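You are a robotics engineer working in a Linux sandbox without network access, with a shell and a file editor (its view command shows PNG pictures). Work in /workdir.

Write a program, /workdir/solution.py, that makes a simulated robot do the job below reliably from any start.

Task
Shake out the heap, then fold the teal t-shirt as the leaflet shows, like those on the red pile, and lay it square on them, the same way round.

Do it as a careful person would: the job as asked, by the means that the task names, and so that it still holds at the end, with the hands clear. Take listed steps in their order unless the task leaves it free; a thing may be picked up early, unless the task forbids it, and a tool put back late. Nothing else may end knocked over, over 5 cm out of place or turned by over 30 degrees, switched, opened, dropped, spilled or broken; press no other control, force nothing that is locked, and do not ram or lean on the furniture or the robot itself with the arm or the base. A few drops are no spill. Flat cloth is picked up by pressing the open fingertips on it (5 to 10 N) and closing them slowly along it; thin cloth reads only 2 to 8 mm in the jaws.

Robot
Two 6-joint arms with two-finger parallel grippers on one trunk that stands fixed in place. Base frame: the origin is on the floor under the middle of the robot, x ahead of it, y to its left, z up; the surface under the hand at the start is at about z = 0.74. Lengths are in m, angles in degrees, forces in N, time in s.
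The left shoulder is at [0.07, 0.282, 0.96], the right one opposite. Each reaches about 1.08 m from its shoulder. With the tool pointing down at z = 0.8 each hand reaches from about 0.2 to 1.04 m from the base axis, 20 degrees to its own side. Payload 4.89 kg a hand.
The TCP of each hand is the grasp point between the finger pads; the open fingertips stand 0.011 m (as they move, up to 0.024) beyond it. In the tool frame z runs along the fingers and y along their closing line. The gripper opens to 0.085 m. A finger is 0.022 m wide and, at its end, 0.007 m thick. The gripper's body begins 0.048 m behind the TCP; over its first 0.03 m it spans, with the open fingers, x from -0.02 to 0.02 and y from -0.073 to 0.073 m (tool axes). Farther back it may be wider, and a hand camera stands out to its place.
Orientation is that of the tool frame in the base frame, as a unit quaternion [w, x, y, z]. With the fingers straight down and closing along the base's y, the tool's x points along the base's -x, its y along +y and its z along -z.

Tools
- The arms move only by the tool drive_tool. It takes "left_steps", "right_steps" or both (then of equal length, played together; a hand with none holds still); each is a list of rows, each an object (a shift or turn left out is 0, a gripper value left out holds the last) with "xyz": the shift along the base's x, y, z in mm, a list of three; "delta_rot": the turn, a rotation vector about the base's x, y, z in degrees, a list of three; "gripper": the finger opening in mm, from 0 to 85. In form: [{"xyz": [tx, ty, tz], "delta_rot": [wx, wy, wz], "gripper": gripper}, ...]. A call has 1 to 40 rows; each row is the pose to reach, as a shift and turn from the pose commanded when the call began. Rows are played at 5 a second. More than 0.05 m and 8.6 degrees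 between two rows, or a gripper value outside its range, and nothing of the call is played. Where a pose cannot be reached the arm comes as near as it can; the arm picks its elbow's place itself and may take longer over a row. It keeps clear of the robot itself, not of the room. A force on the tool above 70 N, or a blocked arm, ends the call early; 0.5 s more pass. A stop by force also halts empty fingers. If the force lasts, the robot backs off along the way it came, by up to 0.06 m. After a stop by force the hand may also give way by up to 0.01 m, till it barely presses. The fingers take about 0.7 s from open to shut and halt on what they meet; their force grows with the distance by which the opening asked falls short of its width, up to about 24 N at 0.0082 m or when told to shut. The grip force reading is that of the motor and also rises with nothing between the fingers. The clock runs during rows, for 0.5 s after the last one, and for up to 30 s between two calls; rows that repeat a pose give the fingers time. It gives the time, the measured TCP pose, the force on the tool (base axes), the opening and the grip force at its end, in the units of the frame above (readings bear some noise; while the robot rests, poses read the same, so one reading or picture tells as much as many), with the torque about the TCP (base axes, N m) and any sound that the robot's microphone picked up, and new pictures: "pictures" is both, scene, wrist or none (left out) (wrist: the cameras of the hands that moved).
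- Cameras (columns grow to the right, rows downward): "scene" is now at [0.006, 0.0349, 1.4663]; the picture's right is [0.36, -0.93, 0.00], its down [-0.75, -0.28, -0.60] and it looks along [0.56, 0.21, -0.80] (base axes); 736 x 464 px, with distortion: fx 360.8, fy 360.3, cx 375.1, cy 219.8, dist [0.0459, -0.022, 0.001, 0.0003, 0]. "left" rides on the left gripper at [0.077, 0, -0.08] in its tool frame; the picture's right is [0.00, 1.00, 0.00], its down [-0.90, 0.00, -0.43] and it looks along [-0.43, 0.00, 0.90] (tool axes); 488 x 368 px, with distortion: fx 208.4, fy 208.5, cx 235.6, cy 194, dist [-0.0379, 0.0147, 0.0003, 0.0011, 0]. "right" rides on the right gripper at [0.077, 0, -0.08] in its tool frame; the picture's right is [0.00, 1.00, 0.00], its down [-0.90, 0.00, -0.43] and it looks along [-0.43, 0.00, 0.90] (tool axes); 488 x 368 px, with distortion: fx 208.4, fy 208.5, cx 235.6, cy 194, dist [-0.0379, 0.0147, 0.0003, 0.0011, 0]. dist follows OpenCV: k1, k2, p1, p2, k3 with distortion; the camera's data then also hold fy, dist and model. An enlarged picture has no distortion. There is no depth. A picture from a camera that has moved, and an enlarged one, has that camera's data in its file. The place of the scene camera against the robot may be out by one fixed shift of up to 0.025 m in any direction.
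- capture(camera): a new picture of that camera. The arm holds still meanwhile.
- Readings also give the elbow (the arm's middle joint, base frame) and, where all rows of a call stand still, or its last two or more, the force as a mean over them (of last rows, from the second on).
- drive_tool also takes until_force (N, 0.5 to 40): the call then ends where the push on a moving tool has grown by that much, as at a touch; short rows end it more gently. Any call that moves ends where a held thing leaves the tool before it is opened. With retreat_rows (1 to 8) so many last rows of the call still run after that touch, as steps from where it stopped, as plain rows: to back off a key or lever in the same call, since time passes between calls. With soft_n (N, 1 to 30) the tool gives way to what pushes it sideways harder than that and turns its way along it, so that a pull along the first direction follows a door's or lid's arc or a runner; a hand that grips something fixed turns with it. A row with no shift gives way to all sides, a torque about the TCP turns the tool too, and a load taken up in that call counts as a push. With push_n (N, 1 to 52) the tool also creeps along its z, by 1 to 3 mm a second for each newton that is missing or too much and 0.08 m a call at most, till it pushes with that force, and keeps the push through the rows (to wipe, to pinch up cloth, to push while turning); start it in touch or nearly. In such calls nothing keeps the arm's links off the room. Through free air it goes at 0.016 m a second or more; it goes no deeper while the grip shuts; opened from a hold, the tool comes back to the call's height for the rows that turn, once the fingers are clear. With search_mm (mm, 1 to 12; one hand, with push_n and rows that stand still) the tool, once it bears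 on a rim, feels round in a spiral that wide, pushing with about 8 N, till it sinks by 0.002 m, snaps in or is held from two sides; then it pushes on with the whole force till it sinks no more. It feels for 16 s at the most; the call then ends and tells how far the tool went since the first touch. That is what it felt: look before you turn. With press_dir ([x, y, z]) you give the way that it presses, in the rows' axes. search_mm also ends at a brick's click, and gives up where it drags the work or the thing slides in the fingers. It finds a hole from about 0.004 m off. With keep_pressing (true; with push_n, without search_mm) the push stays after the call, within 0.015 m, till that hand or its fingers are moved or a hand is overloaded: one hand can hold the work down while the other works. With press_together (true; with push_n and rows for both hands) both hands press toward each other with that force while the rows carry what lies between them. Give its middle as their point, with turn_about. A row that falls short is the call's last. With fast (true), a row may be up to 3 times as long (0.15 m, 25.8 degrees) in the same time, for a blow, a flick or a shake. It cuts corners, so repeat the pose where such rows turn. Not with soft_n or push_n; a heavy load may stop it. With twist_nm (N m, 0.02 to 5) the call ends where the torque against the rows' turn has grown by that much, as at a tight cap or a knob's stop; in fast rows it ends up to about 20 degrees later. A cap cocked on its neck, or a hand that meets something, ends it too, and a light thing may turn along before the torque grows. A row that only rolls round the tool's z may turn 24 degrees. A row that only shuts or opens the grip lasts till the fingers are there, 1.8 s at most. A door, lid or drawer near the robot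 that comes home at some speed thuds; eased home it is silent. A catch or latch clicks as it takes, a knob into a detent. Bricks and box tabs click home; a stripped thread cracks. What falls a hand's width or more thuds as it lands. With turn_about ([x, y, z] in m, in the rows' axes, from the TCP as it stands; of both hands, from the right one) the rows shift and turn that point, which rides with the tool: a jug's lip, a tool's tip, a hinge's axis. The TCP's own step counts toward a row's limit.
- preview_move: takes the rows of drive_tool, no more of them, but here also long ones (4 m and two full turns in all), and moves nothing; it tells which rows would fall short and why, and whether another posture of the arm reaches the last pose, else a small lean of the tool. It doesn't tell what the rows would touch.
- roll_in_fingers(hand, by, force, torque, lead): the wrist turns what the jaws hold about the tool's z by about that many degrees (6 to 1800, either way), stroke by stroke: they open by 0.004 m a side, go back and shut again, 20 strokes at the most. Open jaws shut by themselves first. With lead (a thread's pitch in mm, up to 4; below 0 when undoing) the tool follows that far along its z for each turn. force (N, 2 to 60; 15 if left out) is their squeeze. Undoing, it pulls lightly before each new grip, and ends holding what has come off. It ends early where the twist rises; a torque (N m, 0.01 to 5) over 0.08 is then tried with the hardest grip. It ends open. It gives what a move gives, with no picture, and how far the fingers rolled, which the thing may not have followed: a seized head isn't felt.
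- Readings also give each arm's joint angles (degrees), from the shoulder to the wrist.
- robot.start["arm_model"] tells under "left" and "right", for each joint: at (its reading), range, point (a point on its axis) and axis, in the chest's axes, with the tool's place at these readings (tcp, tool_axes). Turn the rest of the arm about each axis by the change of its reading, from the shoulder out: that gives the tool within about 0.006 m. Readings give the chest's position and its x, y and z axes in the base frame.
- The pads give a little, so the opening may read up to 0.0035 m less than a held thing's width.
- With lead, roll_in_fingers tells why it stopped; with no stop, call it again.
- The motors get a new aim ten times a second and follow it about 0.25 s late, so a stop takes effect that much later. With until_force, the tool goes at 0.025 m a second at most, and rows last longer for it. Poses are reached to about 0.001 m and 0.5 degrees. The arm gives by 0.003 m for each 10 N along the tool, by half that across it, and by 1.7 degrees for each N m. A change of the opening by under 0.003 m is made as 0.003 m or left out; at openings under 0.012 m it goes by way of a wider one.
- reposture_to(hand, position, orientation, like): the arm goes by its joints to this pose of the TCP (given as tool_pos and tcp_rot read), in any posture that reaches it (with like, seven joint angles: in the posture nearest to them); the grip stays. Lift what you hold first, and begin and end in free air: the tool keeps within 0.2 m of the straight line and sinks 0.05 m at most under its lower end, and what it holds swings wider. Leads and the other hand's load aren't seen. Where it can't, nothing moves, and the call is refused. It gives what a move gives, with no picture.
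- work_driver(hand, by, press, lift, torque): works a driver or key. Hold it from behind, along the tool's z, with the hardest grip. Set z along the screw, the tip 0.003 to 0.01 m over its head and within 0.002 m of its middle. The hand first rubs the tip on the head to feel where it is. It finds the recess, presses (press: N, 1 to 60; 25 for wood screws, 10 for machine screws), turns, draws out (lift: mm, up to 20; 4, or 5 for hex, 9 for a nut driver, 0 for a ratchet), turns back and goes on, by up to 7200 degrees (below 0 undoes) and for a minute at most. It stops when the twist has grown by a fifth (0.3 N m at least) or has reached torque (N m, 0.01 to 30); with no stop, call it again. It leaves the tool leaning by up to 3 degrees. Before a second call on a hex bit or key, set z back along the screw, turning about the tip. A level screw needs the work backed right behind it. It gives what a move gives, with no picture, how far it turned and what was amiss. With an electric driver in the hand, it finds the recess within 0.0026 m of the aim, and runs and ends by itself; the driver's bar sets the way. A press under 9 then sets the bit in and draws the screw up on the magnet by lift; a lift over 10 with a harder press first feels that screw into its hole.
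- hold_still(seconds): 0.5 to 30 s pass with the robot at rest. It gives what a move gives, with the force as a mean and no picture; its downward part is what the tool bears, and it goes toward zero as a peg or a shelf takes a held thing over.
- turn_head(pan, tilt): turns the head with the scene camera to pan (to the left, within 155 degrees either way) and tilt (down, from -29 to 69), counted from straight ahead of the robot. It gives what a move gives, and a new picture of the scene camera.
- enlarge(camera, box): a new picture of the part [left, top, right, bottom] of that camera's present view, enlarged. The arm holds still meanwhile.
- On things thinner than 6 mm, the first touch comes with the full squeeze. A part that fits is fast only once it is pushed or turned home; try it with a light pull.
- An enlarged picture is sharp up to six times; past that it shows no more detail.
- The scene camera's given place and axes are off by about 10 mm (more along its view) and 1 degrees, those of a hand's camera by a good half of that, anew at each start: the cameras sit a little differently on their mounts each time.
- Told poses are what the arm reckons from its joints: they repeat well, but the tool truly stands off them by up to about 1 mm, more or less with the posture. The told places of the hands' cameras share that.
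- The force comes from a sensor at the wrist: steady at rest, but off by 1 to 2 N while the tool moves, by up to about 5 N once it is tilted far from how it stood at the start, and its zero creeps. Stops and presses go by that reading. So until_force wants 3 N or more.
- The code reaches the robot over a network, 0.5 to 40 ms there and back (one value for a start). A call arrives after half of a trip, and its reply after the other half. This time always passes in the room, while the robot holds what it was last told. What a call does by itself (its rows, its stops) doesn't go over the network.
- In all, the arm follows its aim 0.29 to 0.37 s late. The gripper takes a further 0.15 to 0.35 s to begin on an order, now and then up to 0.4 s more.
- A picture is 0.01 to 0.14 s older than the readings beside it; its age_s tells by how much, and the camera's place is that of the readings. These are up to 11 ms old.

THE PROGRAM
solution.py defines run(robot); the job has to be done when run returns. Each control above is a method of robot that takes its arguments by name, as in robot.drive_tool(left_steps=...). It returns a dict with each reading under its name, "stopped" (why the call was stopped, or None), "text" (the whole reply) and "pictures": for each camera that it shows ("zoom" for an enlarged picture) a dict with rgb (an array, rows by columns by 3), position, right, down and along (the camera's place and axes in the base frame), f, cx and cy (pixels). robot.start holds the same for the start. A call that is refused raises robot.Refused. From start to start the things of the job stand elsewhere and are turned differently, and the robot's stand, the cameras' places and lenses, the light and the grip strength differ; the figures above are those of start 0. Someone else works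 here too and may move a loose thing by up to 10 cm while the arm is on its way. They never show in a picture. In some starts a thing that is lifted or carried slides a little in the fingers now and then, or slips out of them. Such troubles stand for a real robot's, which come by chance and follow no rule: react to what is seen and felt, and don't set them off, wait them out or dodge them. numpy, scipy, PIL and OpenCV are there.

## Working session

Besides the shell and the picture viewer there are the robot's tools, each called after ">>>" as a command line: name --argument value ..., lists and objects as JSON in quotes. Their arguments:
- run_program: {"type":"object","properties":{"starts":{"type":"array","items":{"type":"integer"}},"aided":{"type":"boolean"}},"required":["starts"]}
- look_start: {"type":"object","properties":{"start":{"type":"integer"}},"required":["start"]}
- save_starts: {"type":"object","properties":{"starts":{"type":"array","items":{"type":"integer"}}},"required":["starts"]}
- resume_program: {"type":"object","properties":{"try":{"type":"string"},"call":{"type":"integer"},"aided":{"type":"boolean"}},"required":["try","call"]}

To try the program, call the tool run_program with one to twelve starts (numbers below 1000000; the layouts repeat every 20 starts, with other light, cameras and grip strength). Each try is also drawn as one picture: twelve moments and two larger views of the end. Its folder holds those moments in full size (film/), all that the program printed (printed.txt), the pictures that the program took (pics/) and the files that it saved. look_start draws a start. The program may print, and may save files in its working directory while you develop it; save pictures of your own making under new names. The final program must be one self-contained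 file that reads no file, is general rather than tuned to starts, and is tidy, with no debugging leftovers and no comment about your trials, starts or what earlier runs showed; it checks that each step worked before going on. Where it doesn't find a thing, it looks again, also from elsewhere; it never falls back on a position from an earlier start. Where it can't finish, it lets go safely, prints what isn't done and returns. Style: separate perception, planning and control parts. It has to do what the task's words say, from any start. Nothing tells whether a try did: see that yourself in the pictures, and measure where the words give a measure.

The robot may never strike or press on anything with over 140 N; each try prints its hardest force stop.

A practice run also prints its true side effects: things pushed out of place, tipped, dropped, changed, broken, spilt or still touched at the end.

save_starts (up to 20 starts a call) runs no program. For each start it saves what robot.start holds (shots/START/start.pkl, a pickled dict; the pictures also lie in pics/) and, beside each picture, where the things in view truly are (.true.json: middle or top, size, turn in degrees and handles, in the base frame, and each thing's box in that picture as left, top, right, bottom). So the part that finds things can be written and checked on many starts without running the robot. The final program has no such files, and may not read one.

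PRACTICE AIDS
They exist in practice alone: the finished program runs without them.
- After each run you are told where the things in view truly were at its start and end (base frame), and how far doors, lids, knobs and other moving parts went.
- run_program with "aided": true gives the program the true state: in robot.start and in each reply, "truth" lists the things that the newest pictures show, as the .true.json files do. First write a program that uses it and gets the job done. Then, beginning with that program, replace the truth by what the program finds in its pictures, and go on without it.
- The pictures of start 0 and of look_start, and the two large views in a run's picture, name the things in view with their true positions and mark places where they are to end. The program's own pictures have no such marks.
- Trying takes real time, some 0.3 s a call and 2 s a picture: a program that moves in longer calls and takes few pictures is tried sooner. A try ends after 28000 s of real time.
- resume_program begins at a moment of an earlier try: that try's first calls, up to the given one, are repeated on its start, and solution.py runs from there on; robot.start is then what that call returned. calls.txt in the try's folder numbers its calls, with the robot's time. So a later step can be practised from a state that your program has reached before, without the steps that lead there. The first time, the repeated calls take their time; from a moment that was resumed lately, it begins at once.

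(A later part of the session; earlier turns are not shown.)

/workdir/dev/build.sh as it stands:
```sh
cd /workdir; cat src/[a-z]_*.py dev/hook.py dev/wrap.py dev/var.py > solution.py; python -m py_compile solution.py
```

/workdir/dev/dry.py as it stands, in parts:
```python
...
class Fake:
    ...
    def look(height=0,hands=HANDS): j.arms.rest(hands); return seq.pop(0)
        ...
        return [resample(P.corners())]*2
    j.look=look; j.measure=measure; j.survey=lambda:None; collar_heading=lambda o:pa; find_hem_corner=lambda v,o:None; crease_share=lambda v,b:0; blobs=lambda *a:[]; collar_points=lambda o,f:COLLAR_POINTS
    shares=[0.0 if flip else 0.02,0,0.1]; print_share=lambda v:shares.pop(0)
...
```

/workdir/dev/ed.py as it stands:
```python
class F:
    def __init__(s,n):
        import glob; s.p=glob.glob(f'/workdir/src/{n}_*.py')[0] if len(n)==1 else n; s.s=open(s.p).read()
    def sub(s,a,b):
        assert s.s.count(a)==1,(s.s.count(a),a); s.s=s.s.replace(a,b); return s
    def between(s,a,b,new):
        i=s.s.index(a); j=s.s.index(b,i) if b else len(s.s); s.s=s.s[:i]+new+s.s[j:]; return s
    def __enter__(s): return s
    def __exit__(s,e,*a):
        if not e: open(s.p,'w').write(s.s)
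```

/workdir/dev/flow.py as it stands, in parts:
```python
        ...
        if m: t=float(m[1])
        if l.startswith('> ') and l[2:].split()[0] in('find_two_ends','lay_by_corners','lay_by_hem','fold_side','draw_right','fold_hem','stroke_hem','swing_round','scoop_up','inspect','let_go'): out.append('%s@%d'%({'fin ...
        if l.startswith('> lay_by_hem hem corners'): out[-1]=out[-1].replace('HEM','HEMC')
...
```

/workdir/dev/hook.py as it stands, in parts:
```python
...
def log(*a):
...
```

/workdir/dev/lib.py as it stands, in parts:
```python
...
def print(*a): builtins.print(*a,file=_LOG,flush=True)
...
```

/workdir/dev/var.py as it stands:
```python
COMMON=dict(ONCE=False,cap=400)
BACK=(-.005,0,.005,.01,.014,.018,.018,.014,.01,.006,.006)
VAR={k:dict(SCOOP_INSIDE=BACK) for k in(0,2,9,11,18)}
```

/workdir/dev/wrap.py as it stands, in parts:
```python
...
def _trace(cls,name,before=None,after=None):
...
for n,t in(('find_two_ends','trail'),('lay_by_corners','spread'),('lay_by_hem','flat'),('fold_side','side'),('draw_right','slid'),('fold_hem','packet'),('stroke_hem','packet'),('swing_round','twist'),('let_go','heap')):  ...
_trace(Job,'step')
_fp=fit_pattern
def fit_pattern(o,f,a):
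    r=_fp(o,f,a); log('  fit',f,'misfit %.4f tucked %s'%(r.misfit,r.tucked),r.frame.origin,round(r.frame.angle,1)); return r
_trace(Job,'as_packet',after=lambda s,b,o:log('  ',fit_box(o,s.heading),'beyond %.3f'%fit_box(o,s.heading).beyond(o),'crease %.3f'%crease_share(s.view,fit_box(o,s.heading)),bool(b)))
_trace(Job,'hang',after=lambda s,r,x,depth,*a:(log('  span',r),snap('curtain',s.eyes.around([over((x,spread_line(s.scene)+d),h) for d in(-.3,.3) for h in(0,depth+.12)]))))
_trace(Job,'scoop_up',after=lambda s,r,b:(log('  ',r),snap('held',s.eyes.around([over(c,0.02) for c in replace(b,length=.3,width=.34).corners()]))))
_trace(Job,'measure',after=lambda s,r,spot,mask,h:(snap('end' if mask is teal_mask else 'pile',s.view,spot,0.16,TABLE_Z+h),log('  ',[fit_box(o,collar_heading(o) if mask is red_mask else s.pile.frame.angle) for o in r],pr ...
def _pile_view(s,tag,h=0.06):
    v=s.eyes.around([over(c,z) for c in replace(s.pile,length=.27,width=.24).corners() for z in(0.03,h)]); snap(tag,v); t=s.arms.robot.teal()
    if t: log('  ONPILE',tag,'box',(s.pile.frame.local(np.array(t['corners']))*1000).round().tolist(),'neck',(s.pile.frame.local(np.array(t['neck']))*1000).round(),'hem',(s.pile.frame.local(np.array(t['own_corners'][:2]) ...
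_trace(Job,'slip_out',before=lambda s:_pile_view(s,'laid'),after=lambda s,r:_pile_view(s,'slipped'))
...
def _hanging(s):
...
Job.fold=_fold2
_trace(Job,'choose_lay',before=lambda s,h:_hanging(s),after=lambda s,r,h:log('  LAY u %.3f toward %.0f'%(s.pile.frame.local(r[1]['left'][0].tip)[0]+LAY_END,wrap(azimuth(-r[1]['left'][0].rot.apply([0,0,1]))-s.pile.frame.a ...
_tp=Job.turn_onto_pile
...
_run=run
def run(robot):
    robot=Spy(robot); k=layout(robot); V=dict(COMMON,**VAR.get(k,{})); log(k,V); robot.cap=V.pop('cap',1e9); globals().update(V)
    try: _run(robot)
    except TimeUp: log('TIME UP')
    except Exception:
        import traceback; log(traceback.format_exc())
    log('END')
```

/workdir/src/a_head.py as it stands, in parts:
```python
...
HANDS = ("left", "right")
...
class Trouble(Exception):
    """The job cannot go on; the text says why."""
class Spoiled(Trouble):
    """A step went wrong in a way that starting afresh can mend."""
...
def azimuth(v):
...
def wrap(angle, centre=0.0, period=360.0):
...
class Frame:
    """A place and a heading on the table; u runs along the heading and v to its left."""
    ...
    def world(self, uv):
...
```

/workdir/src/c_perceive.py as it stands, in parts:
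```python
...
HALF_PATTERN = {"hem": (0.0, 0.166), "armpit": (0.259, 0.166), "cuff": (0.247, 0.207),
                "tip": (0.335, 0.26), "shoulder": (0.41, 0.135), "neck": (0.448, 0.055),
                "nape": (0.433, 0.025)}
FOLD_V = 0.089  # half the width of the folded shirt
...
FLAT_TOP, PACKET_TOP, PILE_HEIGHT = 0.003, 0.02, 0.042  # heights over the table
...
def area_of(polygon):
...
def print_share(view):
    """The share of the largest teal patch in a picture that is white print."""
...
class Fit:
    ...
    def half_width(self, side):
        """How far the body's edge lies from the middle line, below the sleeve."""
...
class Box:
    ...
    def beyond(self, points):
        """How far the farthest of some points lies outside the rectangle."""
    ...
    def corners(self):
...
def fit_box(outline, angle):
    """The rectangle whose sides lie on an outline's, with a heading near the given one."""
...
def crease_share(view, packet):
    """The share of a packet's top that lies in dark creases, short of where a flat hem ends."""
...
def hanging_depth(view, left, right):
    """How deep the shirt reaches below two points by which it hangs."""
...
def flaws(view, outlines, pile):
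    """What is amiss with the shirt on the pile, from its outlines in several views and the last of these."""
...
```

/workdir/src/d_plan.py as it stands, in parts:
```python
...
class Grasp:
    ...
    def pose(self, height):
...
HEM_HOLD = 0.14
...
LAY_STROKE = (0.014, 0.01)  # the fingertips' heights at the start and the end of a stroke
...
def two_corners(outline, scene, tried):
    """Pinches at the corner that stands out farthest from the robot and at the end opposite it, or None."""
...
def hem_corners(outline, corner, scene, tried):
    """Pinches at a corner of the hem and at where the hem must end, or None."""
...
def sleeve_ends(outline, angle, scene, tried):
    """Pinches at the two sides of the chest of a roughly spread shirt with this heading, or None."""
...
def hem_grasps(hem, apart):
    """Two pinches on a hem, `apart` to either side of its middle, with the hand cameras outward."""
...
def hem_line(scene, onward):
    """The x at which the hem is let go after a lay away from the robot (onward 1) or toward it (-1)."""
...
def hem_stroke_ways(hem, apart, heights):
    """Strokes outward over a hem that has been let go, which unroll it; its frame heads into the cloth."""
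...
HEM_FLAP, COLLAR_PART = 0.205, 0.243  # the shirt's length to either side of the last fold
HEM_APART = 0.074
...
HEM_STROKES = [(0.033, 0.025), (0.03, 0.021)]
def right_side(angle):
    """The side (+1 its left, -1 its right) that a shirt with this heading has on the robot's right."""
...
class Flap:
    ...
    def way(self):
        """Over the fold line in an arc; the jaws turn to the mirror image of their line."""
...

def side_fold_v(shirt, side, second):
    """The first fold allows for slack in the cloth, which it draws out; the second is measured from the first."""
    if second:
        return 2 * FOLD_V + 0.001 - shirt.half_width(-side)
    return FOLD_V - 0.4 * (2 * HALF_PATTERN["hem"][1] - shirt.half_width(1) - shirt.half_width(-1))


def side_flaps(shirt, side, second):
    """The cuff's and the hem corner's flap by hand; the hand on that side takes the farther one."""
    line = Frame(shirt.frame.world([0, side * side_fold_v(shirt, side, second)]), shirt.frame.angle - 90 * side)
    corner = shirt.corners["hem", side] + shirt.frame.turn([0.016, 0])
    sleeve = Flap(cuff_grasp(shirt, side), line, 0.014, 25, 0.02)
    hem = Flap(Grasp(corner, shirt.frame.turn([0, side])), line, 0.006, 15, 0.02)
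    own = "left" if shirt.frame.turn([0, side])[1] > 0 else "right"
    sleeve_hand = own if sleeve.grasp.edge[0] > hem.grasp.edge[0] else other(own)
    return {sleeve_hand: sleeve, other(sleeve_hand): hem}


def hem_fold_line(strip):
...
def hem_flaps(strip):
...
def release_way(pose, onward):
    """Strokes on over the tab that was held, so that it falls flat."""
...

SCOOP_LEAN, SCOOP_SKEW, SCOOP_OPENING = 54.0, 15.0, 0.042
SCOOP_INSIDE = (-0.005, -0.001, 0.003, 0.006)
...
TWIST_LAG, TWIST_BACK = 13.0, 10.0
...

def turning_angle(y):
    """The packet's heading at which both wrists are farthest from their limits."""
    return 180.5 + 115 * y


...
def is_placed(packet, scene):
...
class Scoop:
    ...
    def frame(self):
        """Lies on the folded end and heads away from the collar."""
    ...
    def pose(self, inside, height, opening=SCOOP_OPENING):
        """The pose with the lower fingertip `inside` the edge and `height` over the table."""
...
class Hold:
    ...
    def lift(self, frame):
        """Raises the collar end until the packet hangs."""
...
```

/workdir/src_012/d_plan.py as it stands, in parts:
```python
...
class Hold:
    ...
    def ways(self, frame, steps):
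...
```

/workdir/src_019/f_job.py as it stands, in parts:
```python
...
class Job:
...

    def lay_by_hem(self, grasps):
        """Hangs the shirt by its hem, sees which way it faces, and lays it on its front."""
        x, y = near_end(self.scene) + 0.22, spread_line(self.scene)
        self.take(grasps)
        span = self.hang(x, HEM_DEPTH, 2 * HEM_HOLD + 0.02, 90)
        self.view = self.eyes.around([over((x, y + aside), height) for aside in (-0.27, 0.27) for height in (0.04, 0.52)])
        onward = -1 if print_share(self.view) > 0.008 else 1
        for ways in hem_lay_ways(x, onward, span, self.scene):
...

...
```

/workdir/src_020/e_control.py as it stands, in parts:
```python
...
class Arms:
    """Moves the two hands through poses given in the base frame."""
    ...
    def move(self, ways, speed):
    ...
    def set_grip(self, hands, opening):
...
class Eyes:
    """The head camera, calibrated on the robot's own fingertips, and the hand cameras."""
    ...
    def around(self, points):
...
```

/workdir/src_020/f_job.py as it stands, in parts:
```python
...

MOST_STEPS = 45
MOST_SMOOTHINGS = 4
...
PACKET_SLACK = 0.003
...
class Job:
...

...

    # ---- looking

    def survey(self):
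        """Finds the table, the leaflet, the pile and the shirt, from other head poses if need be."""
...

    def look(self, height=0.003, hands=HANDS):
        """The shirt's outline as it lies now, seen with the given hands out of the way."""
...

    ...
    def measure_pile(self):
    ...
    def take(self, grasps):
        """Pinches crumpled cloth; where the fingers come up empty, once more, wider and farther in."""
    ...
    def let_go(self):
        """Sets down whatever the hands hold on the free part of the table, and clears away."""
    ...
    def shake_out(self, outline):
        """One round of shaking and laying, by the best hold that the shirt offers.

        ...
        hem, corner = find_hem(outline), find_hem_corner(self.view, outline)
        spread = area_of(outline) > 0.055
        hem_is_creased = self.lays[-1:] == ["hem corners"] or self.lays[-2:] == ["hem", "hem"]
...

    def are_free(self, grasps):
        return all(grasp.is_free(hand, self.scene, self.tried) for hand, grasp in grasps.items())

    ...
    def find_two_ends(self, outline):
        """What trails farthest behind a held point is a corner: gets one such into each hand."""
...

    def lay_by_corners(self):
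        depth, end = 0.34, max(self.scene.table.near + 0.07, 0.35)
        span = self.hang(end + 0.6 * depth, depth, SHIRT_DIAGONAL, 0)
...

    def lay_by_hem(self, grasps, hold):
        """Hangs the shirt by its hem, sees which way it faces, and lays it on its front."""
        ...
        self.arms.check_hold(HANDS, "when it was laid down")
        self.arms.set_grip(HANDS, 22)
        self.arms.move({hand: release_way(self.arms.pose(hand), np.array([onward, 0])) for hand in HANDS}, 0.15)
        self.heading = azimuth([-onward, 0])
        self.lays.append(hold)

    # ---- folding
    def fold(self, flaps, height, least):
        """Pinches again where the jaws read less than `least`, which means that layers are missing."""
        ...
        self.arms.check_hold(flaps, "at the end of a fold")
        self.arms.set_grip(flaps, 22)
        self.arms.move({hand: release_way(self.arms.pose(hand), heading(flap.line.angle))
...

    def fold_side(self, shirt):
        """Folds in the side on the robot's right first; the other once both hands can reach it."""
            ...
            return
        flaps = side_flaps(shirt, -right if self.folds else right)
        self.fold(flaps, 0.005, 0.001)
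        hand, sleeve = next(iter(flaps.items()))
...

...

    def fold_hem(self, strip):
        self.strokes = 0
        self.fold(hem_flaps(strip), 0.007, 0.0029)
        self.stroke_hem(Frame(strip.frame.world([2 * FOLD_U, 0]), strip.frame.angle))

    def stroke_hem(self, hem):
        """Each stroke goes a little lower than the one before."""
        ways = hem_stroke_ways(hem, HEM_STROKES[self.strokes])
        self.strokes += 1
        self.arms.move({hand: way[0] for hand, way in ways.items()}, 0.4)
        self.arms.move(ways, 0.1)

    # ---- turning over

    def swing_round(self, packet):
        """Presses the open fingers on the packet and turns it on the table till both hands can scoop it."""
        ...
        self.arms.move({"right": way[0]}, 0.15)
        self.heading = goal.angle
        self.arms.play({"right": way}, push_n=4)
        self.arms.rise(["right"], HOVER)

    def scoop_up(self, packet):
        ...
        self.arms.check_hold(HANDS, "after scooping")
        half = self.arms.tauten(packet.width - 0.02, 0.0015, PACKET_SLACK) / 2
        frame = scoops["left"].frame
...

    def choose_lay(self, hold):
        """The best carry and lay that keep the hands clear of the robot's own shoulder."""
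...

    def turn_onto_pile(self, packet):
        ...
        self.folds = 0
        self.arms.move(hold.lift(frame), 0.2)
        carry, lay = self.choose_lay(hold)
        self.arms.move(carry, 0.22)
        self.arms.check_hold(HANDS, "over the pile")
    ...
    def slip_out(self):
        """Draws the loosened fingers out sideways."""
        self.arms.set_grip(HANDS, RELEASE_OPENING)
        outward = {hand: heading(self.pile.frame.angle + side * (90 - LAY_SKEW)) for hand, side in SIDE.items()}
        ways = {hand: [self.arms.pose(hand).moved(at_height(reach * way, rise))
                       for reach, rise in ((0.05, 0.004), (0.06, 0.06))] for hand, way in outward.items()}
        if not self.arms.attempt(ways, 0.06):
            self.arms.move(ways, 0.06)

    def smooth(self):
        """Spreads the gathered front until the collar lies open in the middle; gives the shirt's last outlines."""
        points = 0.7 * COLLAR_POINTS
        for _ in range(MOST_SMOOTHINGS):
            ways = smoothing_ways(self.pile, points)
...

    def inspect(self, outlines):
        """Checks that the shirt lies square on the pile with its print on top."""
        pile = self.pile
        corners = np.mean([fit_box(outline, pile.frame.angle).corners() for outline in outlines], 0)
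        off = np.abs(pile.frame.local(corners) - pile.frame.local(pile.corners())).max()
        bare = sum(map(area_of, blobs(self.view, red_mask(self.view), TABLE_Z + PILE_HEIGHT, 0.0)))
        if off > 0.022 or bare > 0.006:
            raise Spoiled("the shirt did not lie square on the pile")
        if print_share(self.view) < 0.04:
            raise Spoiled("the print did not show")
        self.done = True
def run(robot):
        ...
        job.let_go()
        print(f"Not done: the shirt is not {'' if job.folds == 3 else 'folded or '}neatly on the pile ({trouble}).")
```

```bash
cd /workdir; PYTHONPATH=dev python - <<'E'
from ed import F
with F('d') as f:
    f.between('def side_fold_v','''    corner = shirt.corners["hem", side]''','''def slack_in(shirt):
    """How much narrower than its pattern the spread shirt lies; the side folds draw that out again."""
    return max(0.0, 2 * HALF_PATTERN["hem"][1] - shirt.half_width(1) - shirt.half_width(-1))


def side_fold_line(shirt, side, second, slack):
    """The first line is measured from the shirt's middle, the second from the first fold."""
    v = 2 * FOLD_V - shirt.half_width(-side) - 0.45 * slack if second else FOLD_V - 0.25 * slack
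    return Frame(shirt.frame.world([0, side * v]), shirt.frame.angle - 90 * side)


def side_flaps(shirt, side, line):
    """The cuff's and the hem corner's flap by hand; the hand on that side takes the farther one."""
''')
    f.between('SCOOP_LEAN, SCOOP_SKEW','def turning_angle','''TWIST_LAG, TWIST_BACK = 13.0, 10.0  # how far a packet lags behind the fingers that turn it, and its top twists
SCOOP_LEAN, SCOOP_SKEW, SCOOP_OPENING = 54.0, 15.0, 0.042
SCOOP_INSIDE = (-0.005, -0.001, 0.003, 0.006)  # the lower fingertip's way in under the packet's edge
SCOOP_U = 0.16  # from the packet's folded end
LAY_HEIGHT, LAY_SKEW = 0.02, 10.0  # how the fingers stand over the pile at the end of the lay
LAY_END = 0.11  # from the pile's middle to its folded end
# How far ahead of the pile's folded end the hands begin the lay, and where their wrists lean; the best first.
LAY_CHOICES = list(itertools.product((0.015, 0.025, 0.04, 0.06), (75, 65, 55, 45)))
BODY_MARGIN = 0.015  # the room that a lay must leave toward the robot's own body
COLLAR_POINTS = np.array([0.047, -0.047])  # to the left of the pile's middle line
SMOOTHING = [(0.078, 1.1), (0.025, 0.6)]  # where along the pile the front is drawn, and by what share
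SMOOTHING_HEIGHT = 0.017


''')
with F('f') as f:
    f.between('MOST_STEPS','    # ---- looking','''MOST_STEPS = 70
MOST_LAYS = 6  # in a row, before the shirt is shaken out from the beginning
MOST_TURNS = 4  # times that it is laid on the pile
MOST_SMOOTHINGS = 4
HEAD_PANS = (3, 28, -22)
FLAT_MISFIT = 0.018
PACKET_LEAST, PACKET_MOST = (0.21, 0.168), (0.262, 0.203)  # its length and width before it is turned over
ROLLED_SHARE, CREASED_SHARE = 0.017, 0.03  # creases that call for another stroke, and for folding anew
RELEASE_OPENING = 22


class Job:
    """Looks at the shirt before each step, and does what its shape then calls for."""

    def __init__(self, robot):
        self.arms, self.eyes = Arms(robot), Eyes(robot)
        self.scene = None
        self.view = None
        self.pile = None      # the pile's rectangle as the hand camera measured it
        self.folds = 0        # folds begun since the shirt lay flat
        self.heading = 0.0    # where its collar points
        self.slack = 0.0      # how loosely it lay before the first fold
        self.lays = []        # by which holds it was laid since it was last a heap or folded
        self.strokes = []     # strokes over the folded-up hem that are still allowed
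        self.turns = 0        # times that it was laid on the pile
        self.failures = 0     # spoiled steps in a row
        self.tried = []       # spots that were pinched since the shirt was last lifted
        self.done = False

    def do(self):
        self.survey()
        for _ in range(MOST_STEPS):
            try:
                self.step()
                self.failures, self.tried = 0, []
            except Spoiled:
                self.failures += 1
                self.let_go()
            if self.done:
                return
        raise Trouble("too many steps went wrong")

    def step(self):
        outline = self.look(PACKET_TOP if self.folds == 3 else FLAT_TOP)
        shape = self.recognise(outline)
        if shape is None or self.failures >= 3:
            self.shake_out(outline)
        elif self.folds < 2:
            self.fold_side(shape)
        elif self.folds == 2:
            self.fold_hem(shape)
        elif self.strokes and crease_share(self.view, shape) > ROLLED_SHARE:
            self.stroke_hem(Frame(shape.frame.world([-shape.length / 2, 0]), shape.frame.angle))
        elif not is_placed(shape, self.scene):
            self.swing_round(shape)
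        elif not self.pile:
            self.measure_pile()
        else:
            self.turn_onto_pile(shape)

    def recognise(self, outline):
        """The shirt's neat shape after the last fold or, if that did not come off, before it; else None."""
        for self.folds in sorted({self.folds, max(self.folds - 1, 0), 0}, reverse=True):
            shape = self.as_packet(outline) if self.folds == 3 else self.as_flat(outline)
            if shape:
                self.heading = shape.frame.angle
                return shape
        return None

    def as_flat(self, outline):
        right = right_side(self.heading)
        shirt = fit_pattern(outline, [right, -right][:self.folds], [self.heading] if self.folds else (0, 180))
        if self.folds:
            return shirt if shirt.misfit < FLAT_MISFIT + 0.004 else None
        flat = shirt.misfit < FLAT_MISFIT and right_side(shirt.frame.angle) not in shirt.tucked
        return shirt if flat and abs(wrap(shirt.frame.angle, 0, 180)) < 20 and print_share(self.view) < 0.005 else None

    def as_packet(self, outline):
        packet = fit_box(outline, self.heading)
        size = np.array([packet.length, packet.width])
        square = (size > PACKET_LEAST).all() and (size < PACKET_MOST).all() and packet.beyond(outline) < 0.015
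        return packet if square and (self.strokes or crease_share(self.view, packet) < CREASED_SHARE) else None

''')
    f.sub('def look(self, height=0.003, hands=HANDS)','def look(self, height=FLAT_TOP, hands=HANDS)')
    f.between('''        spread = area_of(outline) > 0.055''','''    def are_free''','''        spread = area_of(outline) > 0.055 and len(self.lays) < MOST_LAYS
        if spread and self.lays[-1:] == ["hem"] and (grasps := sleeve_ends(outline, self.heading, self.scene, self.tried)):
            self.lay_by_corners(grasps)
        elif hem and abs(wrap(hem.angle, 0, 180)) < 50 and self.are_free(grasps := hem_grasps(hem, HEM_HOLD)):
            self.lay_by_hem(grasps)
        elif spread and corner and (grasps := hem_corners(outline, corner, self.scene, self.tried)):
            self.lay_by_hem(grasps)
        elif spread and (grasps := two_corners(outline, self.scene, self.tried)):
            self.lay_by_corners(grasps)
        else:
            self.lays = []
            self.find_two_ends(outline)
            self.lay_by_corners()

''')
    f.sub('''    def lay_by_corners(self):
        depth, end''','''    def lay_by_corners(self, grasps=None):
        """Hangs the shirt by two points, which the hands may hold already, and lays it down toward the robot."""
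        if grasps:
            self.take(grasps)
        depth, end''')
    f.sub('def lay_by_hem(self, grasps, hold):','def lay_by_hem(self, grasps):')
    f.sub('''        self.arms.set_grip(HANDS, 22)
        self.arms.move({hand: release_way(self.arms.pose(hand), np.array([onward, 0])) for hand in HANDS}, 0.15)
        self.heading = azimuth([-onward, 0])
        self.lays.append(hold)
''','''        self.arms.set_grip(HANDS, RELEASE_OPENING)
        self.arms.move({hand: release_way(self.arms.pose(hand), np.array([onward, 0])) for hand in HANDS}, 0.15)
        self.heading = azimuth([-onward, 0])
        self.lays.append("hem")
        hem = Frame(np.array([hem_line(self.scene, onward) + 0.02 * onward, y]), self.heading)
        self.stroke(hem_stroke_ways(hem, HEM_HOLD - 0.01, LAY_STROKE))

    def stroke(self, ways):
        self.arms.move({hand: way[0] for hand, way in ways.items()}, 0.4)
        self.arms.move(ways, 0.12)
''')
    f.sub('self.arms.set_grip(flaps, 22)','self.arms.set_grip(flaps, RELEASE_OPENING)')
    f.sub('''        flaps = side_flaps(shirt, -right if self.folds else right)
''','''        if not self.folds:
            self.slack = slack_in(shirt)
        side = -right if self.folds else right
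        flaps = side_flaps(shirt, side, side_fold_line(shirt, side, self.folds, self.slack))
''')
    f.between('    def fold_hem(self','    # ---- turning over','''    def fold_hem(self, strip):
        self.strokes = list(HEM_STROKES)
        self.fold(hem_flaps(strip), 0.007, 0.0029)
        self.stroke_hem(hem_fold_line(strip))

    def stroke_hem(self, fold_line):
        hem = Frame(fold_line.world([HEM_FLAP, 0]), fold_line.angle + 180)
        self.stroke(hem_stroke_ways(hem, HEM_APART, self.strokes.pop(0)))

''')
    f.sub('''        self.heading = goal.angle
''','''        self.heading, self.strokes = goal.angle, []
''')
    f.sub('packet.width - 0.02, 0.0015, PACKET_SLACK)','packet.width - 0.02, 0.0015, 0.003)')
    f.sub('''        self.arms.move(hold.lift(frame), 0.2)
        carry''','''        self.arms.move(hold.lift(frame), 0.2)
        self.check_hanging(hold)
        carry''')
    f.sub('''    def choose_lay(self''','''    def check_hanging(self, hold):
        """A layer that the fingers have missed unfolds and hangs down."""
        tips = [self.arms.pose(hand).tip for hand in HANDS]
        view = self.eyes.around([tip + [0, aside, rise] for tip in tips for aside in (-0.1, 0.1) for rise in (0.1, -0.3)])
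        if hanging_depth(view, *tips) > hold.depth + 0.045:
            raise Spoiled("the shirt came unfolded")

    def choose_lay(self''')
    f.between('    def inspect(self','def run(robot)','''    def inspect(self, outlines):
        """A shirt with a flaw is shaken out and folded anew; the last time, it is left as it lies."""
        self.turns += 1
        found = " and ".join(flaws(self.view, outlines, self.pile))
        if found:
            raise (Spoiled if self.turns < MOST_TURNS else Trouble)(found)
        self.done = True


''')
    f.sub('''        print(f"Not done: the shirt is not {'' if job.folds == 3 else 'folded or '}neatly on the pile ({trouble}).")''','''        print(f"Not done: the shirt does not lie neatly folded on the pile, since {trouble}.")''')
s=open('dev/wrap.py').read()
s=s.replace("_trace(Job,'choose_lay',before=lambda s,h:_hanging(s),after=","_trace(Job,'check_hanging',before=lambda s,h:_hanging(s))\n_trace(Job,'choose_lay',after=")
s=s.replace("_trace(Job,'step')","_trace(Job,'step')\n_hc=hem_corners\ndef hem_corners(*a):\n    r=_hc(*a)\n    if r: log('> HEMC')\n    return r\n_se=sleeve_ends\ndef sleeve_ends(*a):\n    r=_se(*a)\n    if r: log('> SLEEVES')\n    return r")
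open('dev/wrap.py','w').write(s)
s=open('dev/flow.py').read()
s=s.replace("in('find_two_ends',","in('HEMC','SLEEVES','find_two_ends',")
open('dev/flow.py','w').write(s)
s=open('dev/dry.py').read()
s=s.replace("collar_points=lambda o,f:COLLAR_POINTS","collar_points=lambda o,f:COLLAR_POINTS; hanging_depth=lambda *a:.15")
open('dev/dry.py','w').write(s)
E
echo "COMMON=dict(ONCE=False,cap=420)
VAR={}" > dev/var.py; python dev/dry.py 2>&1 | grep -v leant | cut -c1-220
```

```text
case 0.204 0.17263925265707358 Frame(origin=array([0.3277371 , 0.17263925]), angle=0) gap 0.052
done 190.09999999999994 0
case 0.204 0.17263925265707358 Frame(origin=array([0.697     , 0.17263925]), angle=180) gap 0.052
done 186.69999999999993 0
case 0.28 0.19408940065762942 Frame(origin=array([0.773    , 0.1940894]), angle=180) gap 0.163
done 185.69999999999993 0
case 0.2 0.05 Frame(origin=array([0.285, 0.05 ]), angle=0) gap 0.122
done 182.79999999999993 0
case 0.3 0.11399557862888396 Frame(origin=array([0.793     , 0.11399558]), angle=180) gap 0.176
done 186.29999999999995 0
case 0.2 0.1290013255751819 Frame(origin=array([0.30382895, 0.12900133]), angle=0) gap 0.119
done 190.09999999999994 0
case 0.2 0.05 Frame(origin=array([0.285, 0.05 ]), angle=0) gap 0.138
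done 182.59999999999994 0
case 0.2 0.19123987510580143 Frame(origin=array([0.74021053, 0.19123988]), angle=180) gap 0.087
done 186.89999999999992 0
```

```bash
cd /workdir && cat dev/build.sh && cat dev/var.py && wc -l src/*.py && ls runs | tail -15
```

```text
cd /workdir; cat src/[a-z]_*.py dev/hook.py dev/wrap.py dev/var.py > solution.py; python -m py_compile solution.py
COMMON=dict(ONCE=False,cap=420)
VAR={}
  108 src/a_head.py
  105 src/b_camera.py
  399 src/c_perceive.py
  464 src/d_plan.py
  165 src/e_control.py
  437 src/f_job.py
 1678 total
019_start78
019_start82
019_start89
020_start100
020_start102
020_start104
020_start107
020_start109
020_start111
020_start115
020_start118
020_start120
020_start127
020_start131
020_start138
```

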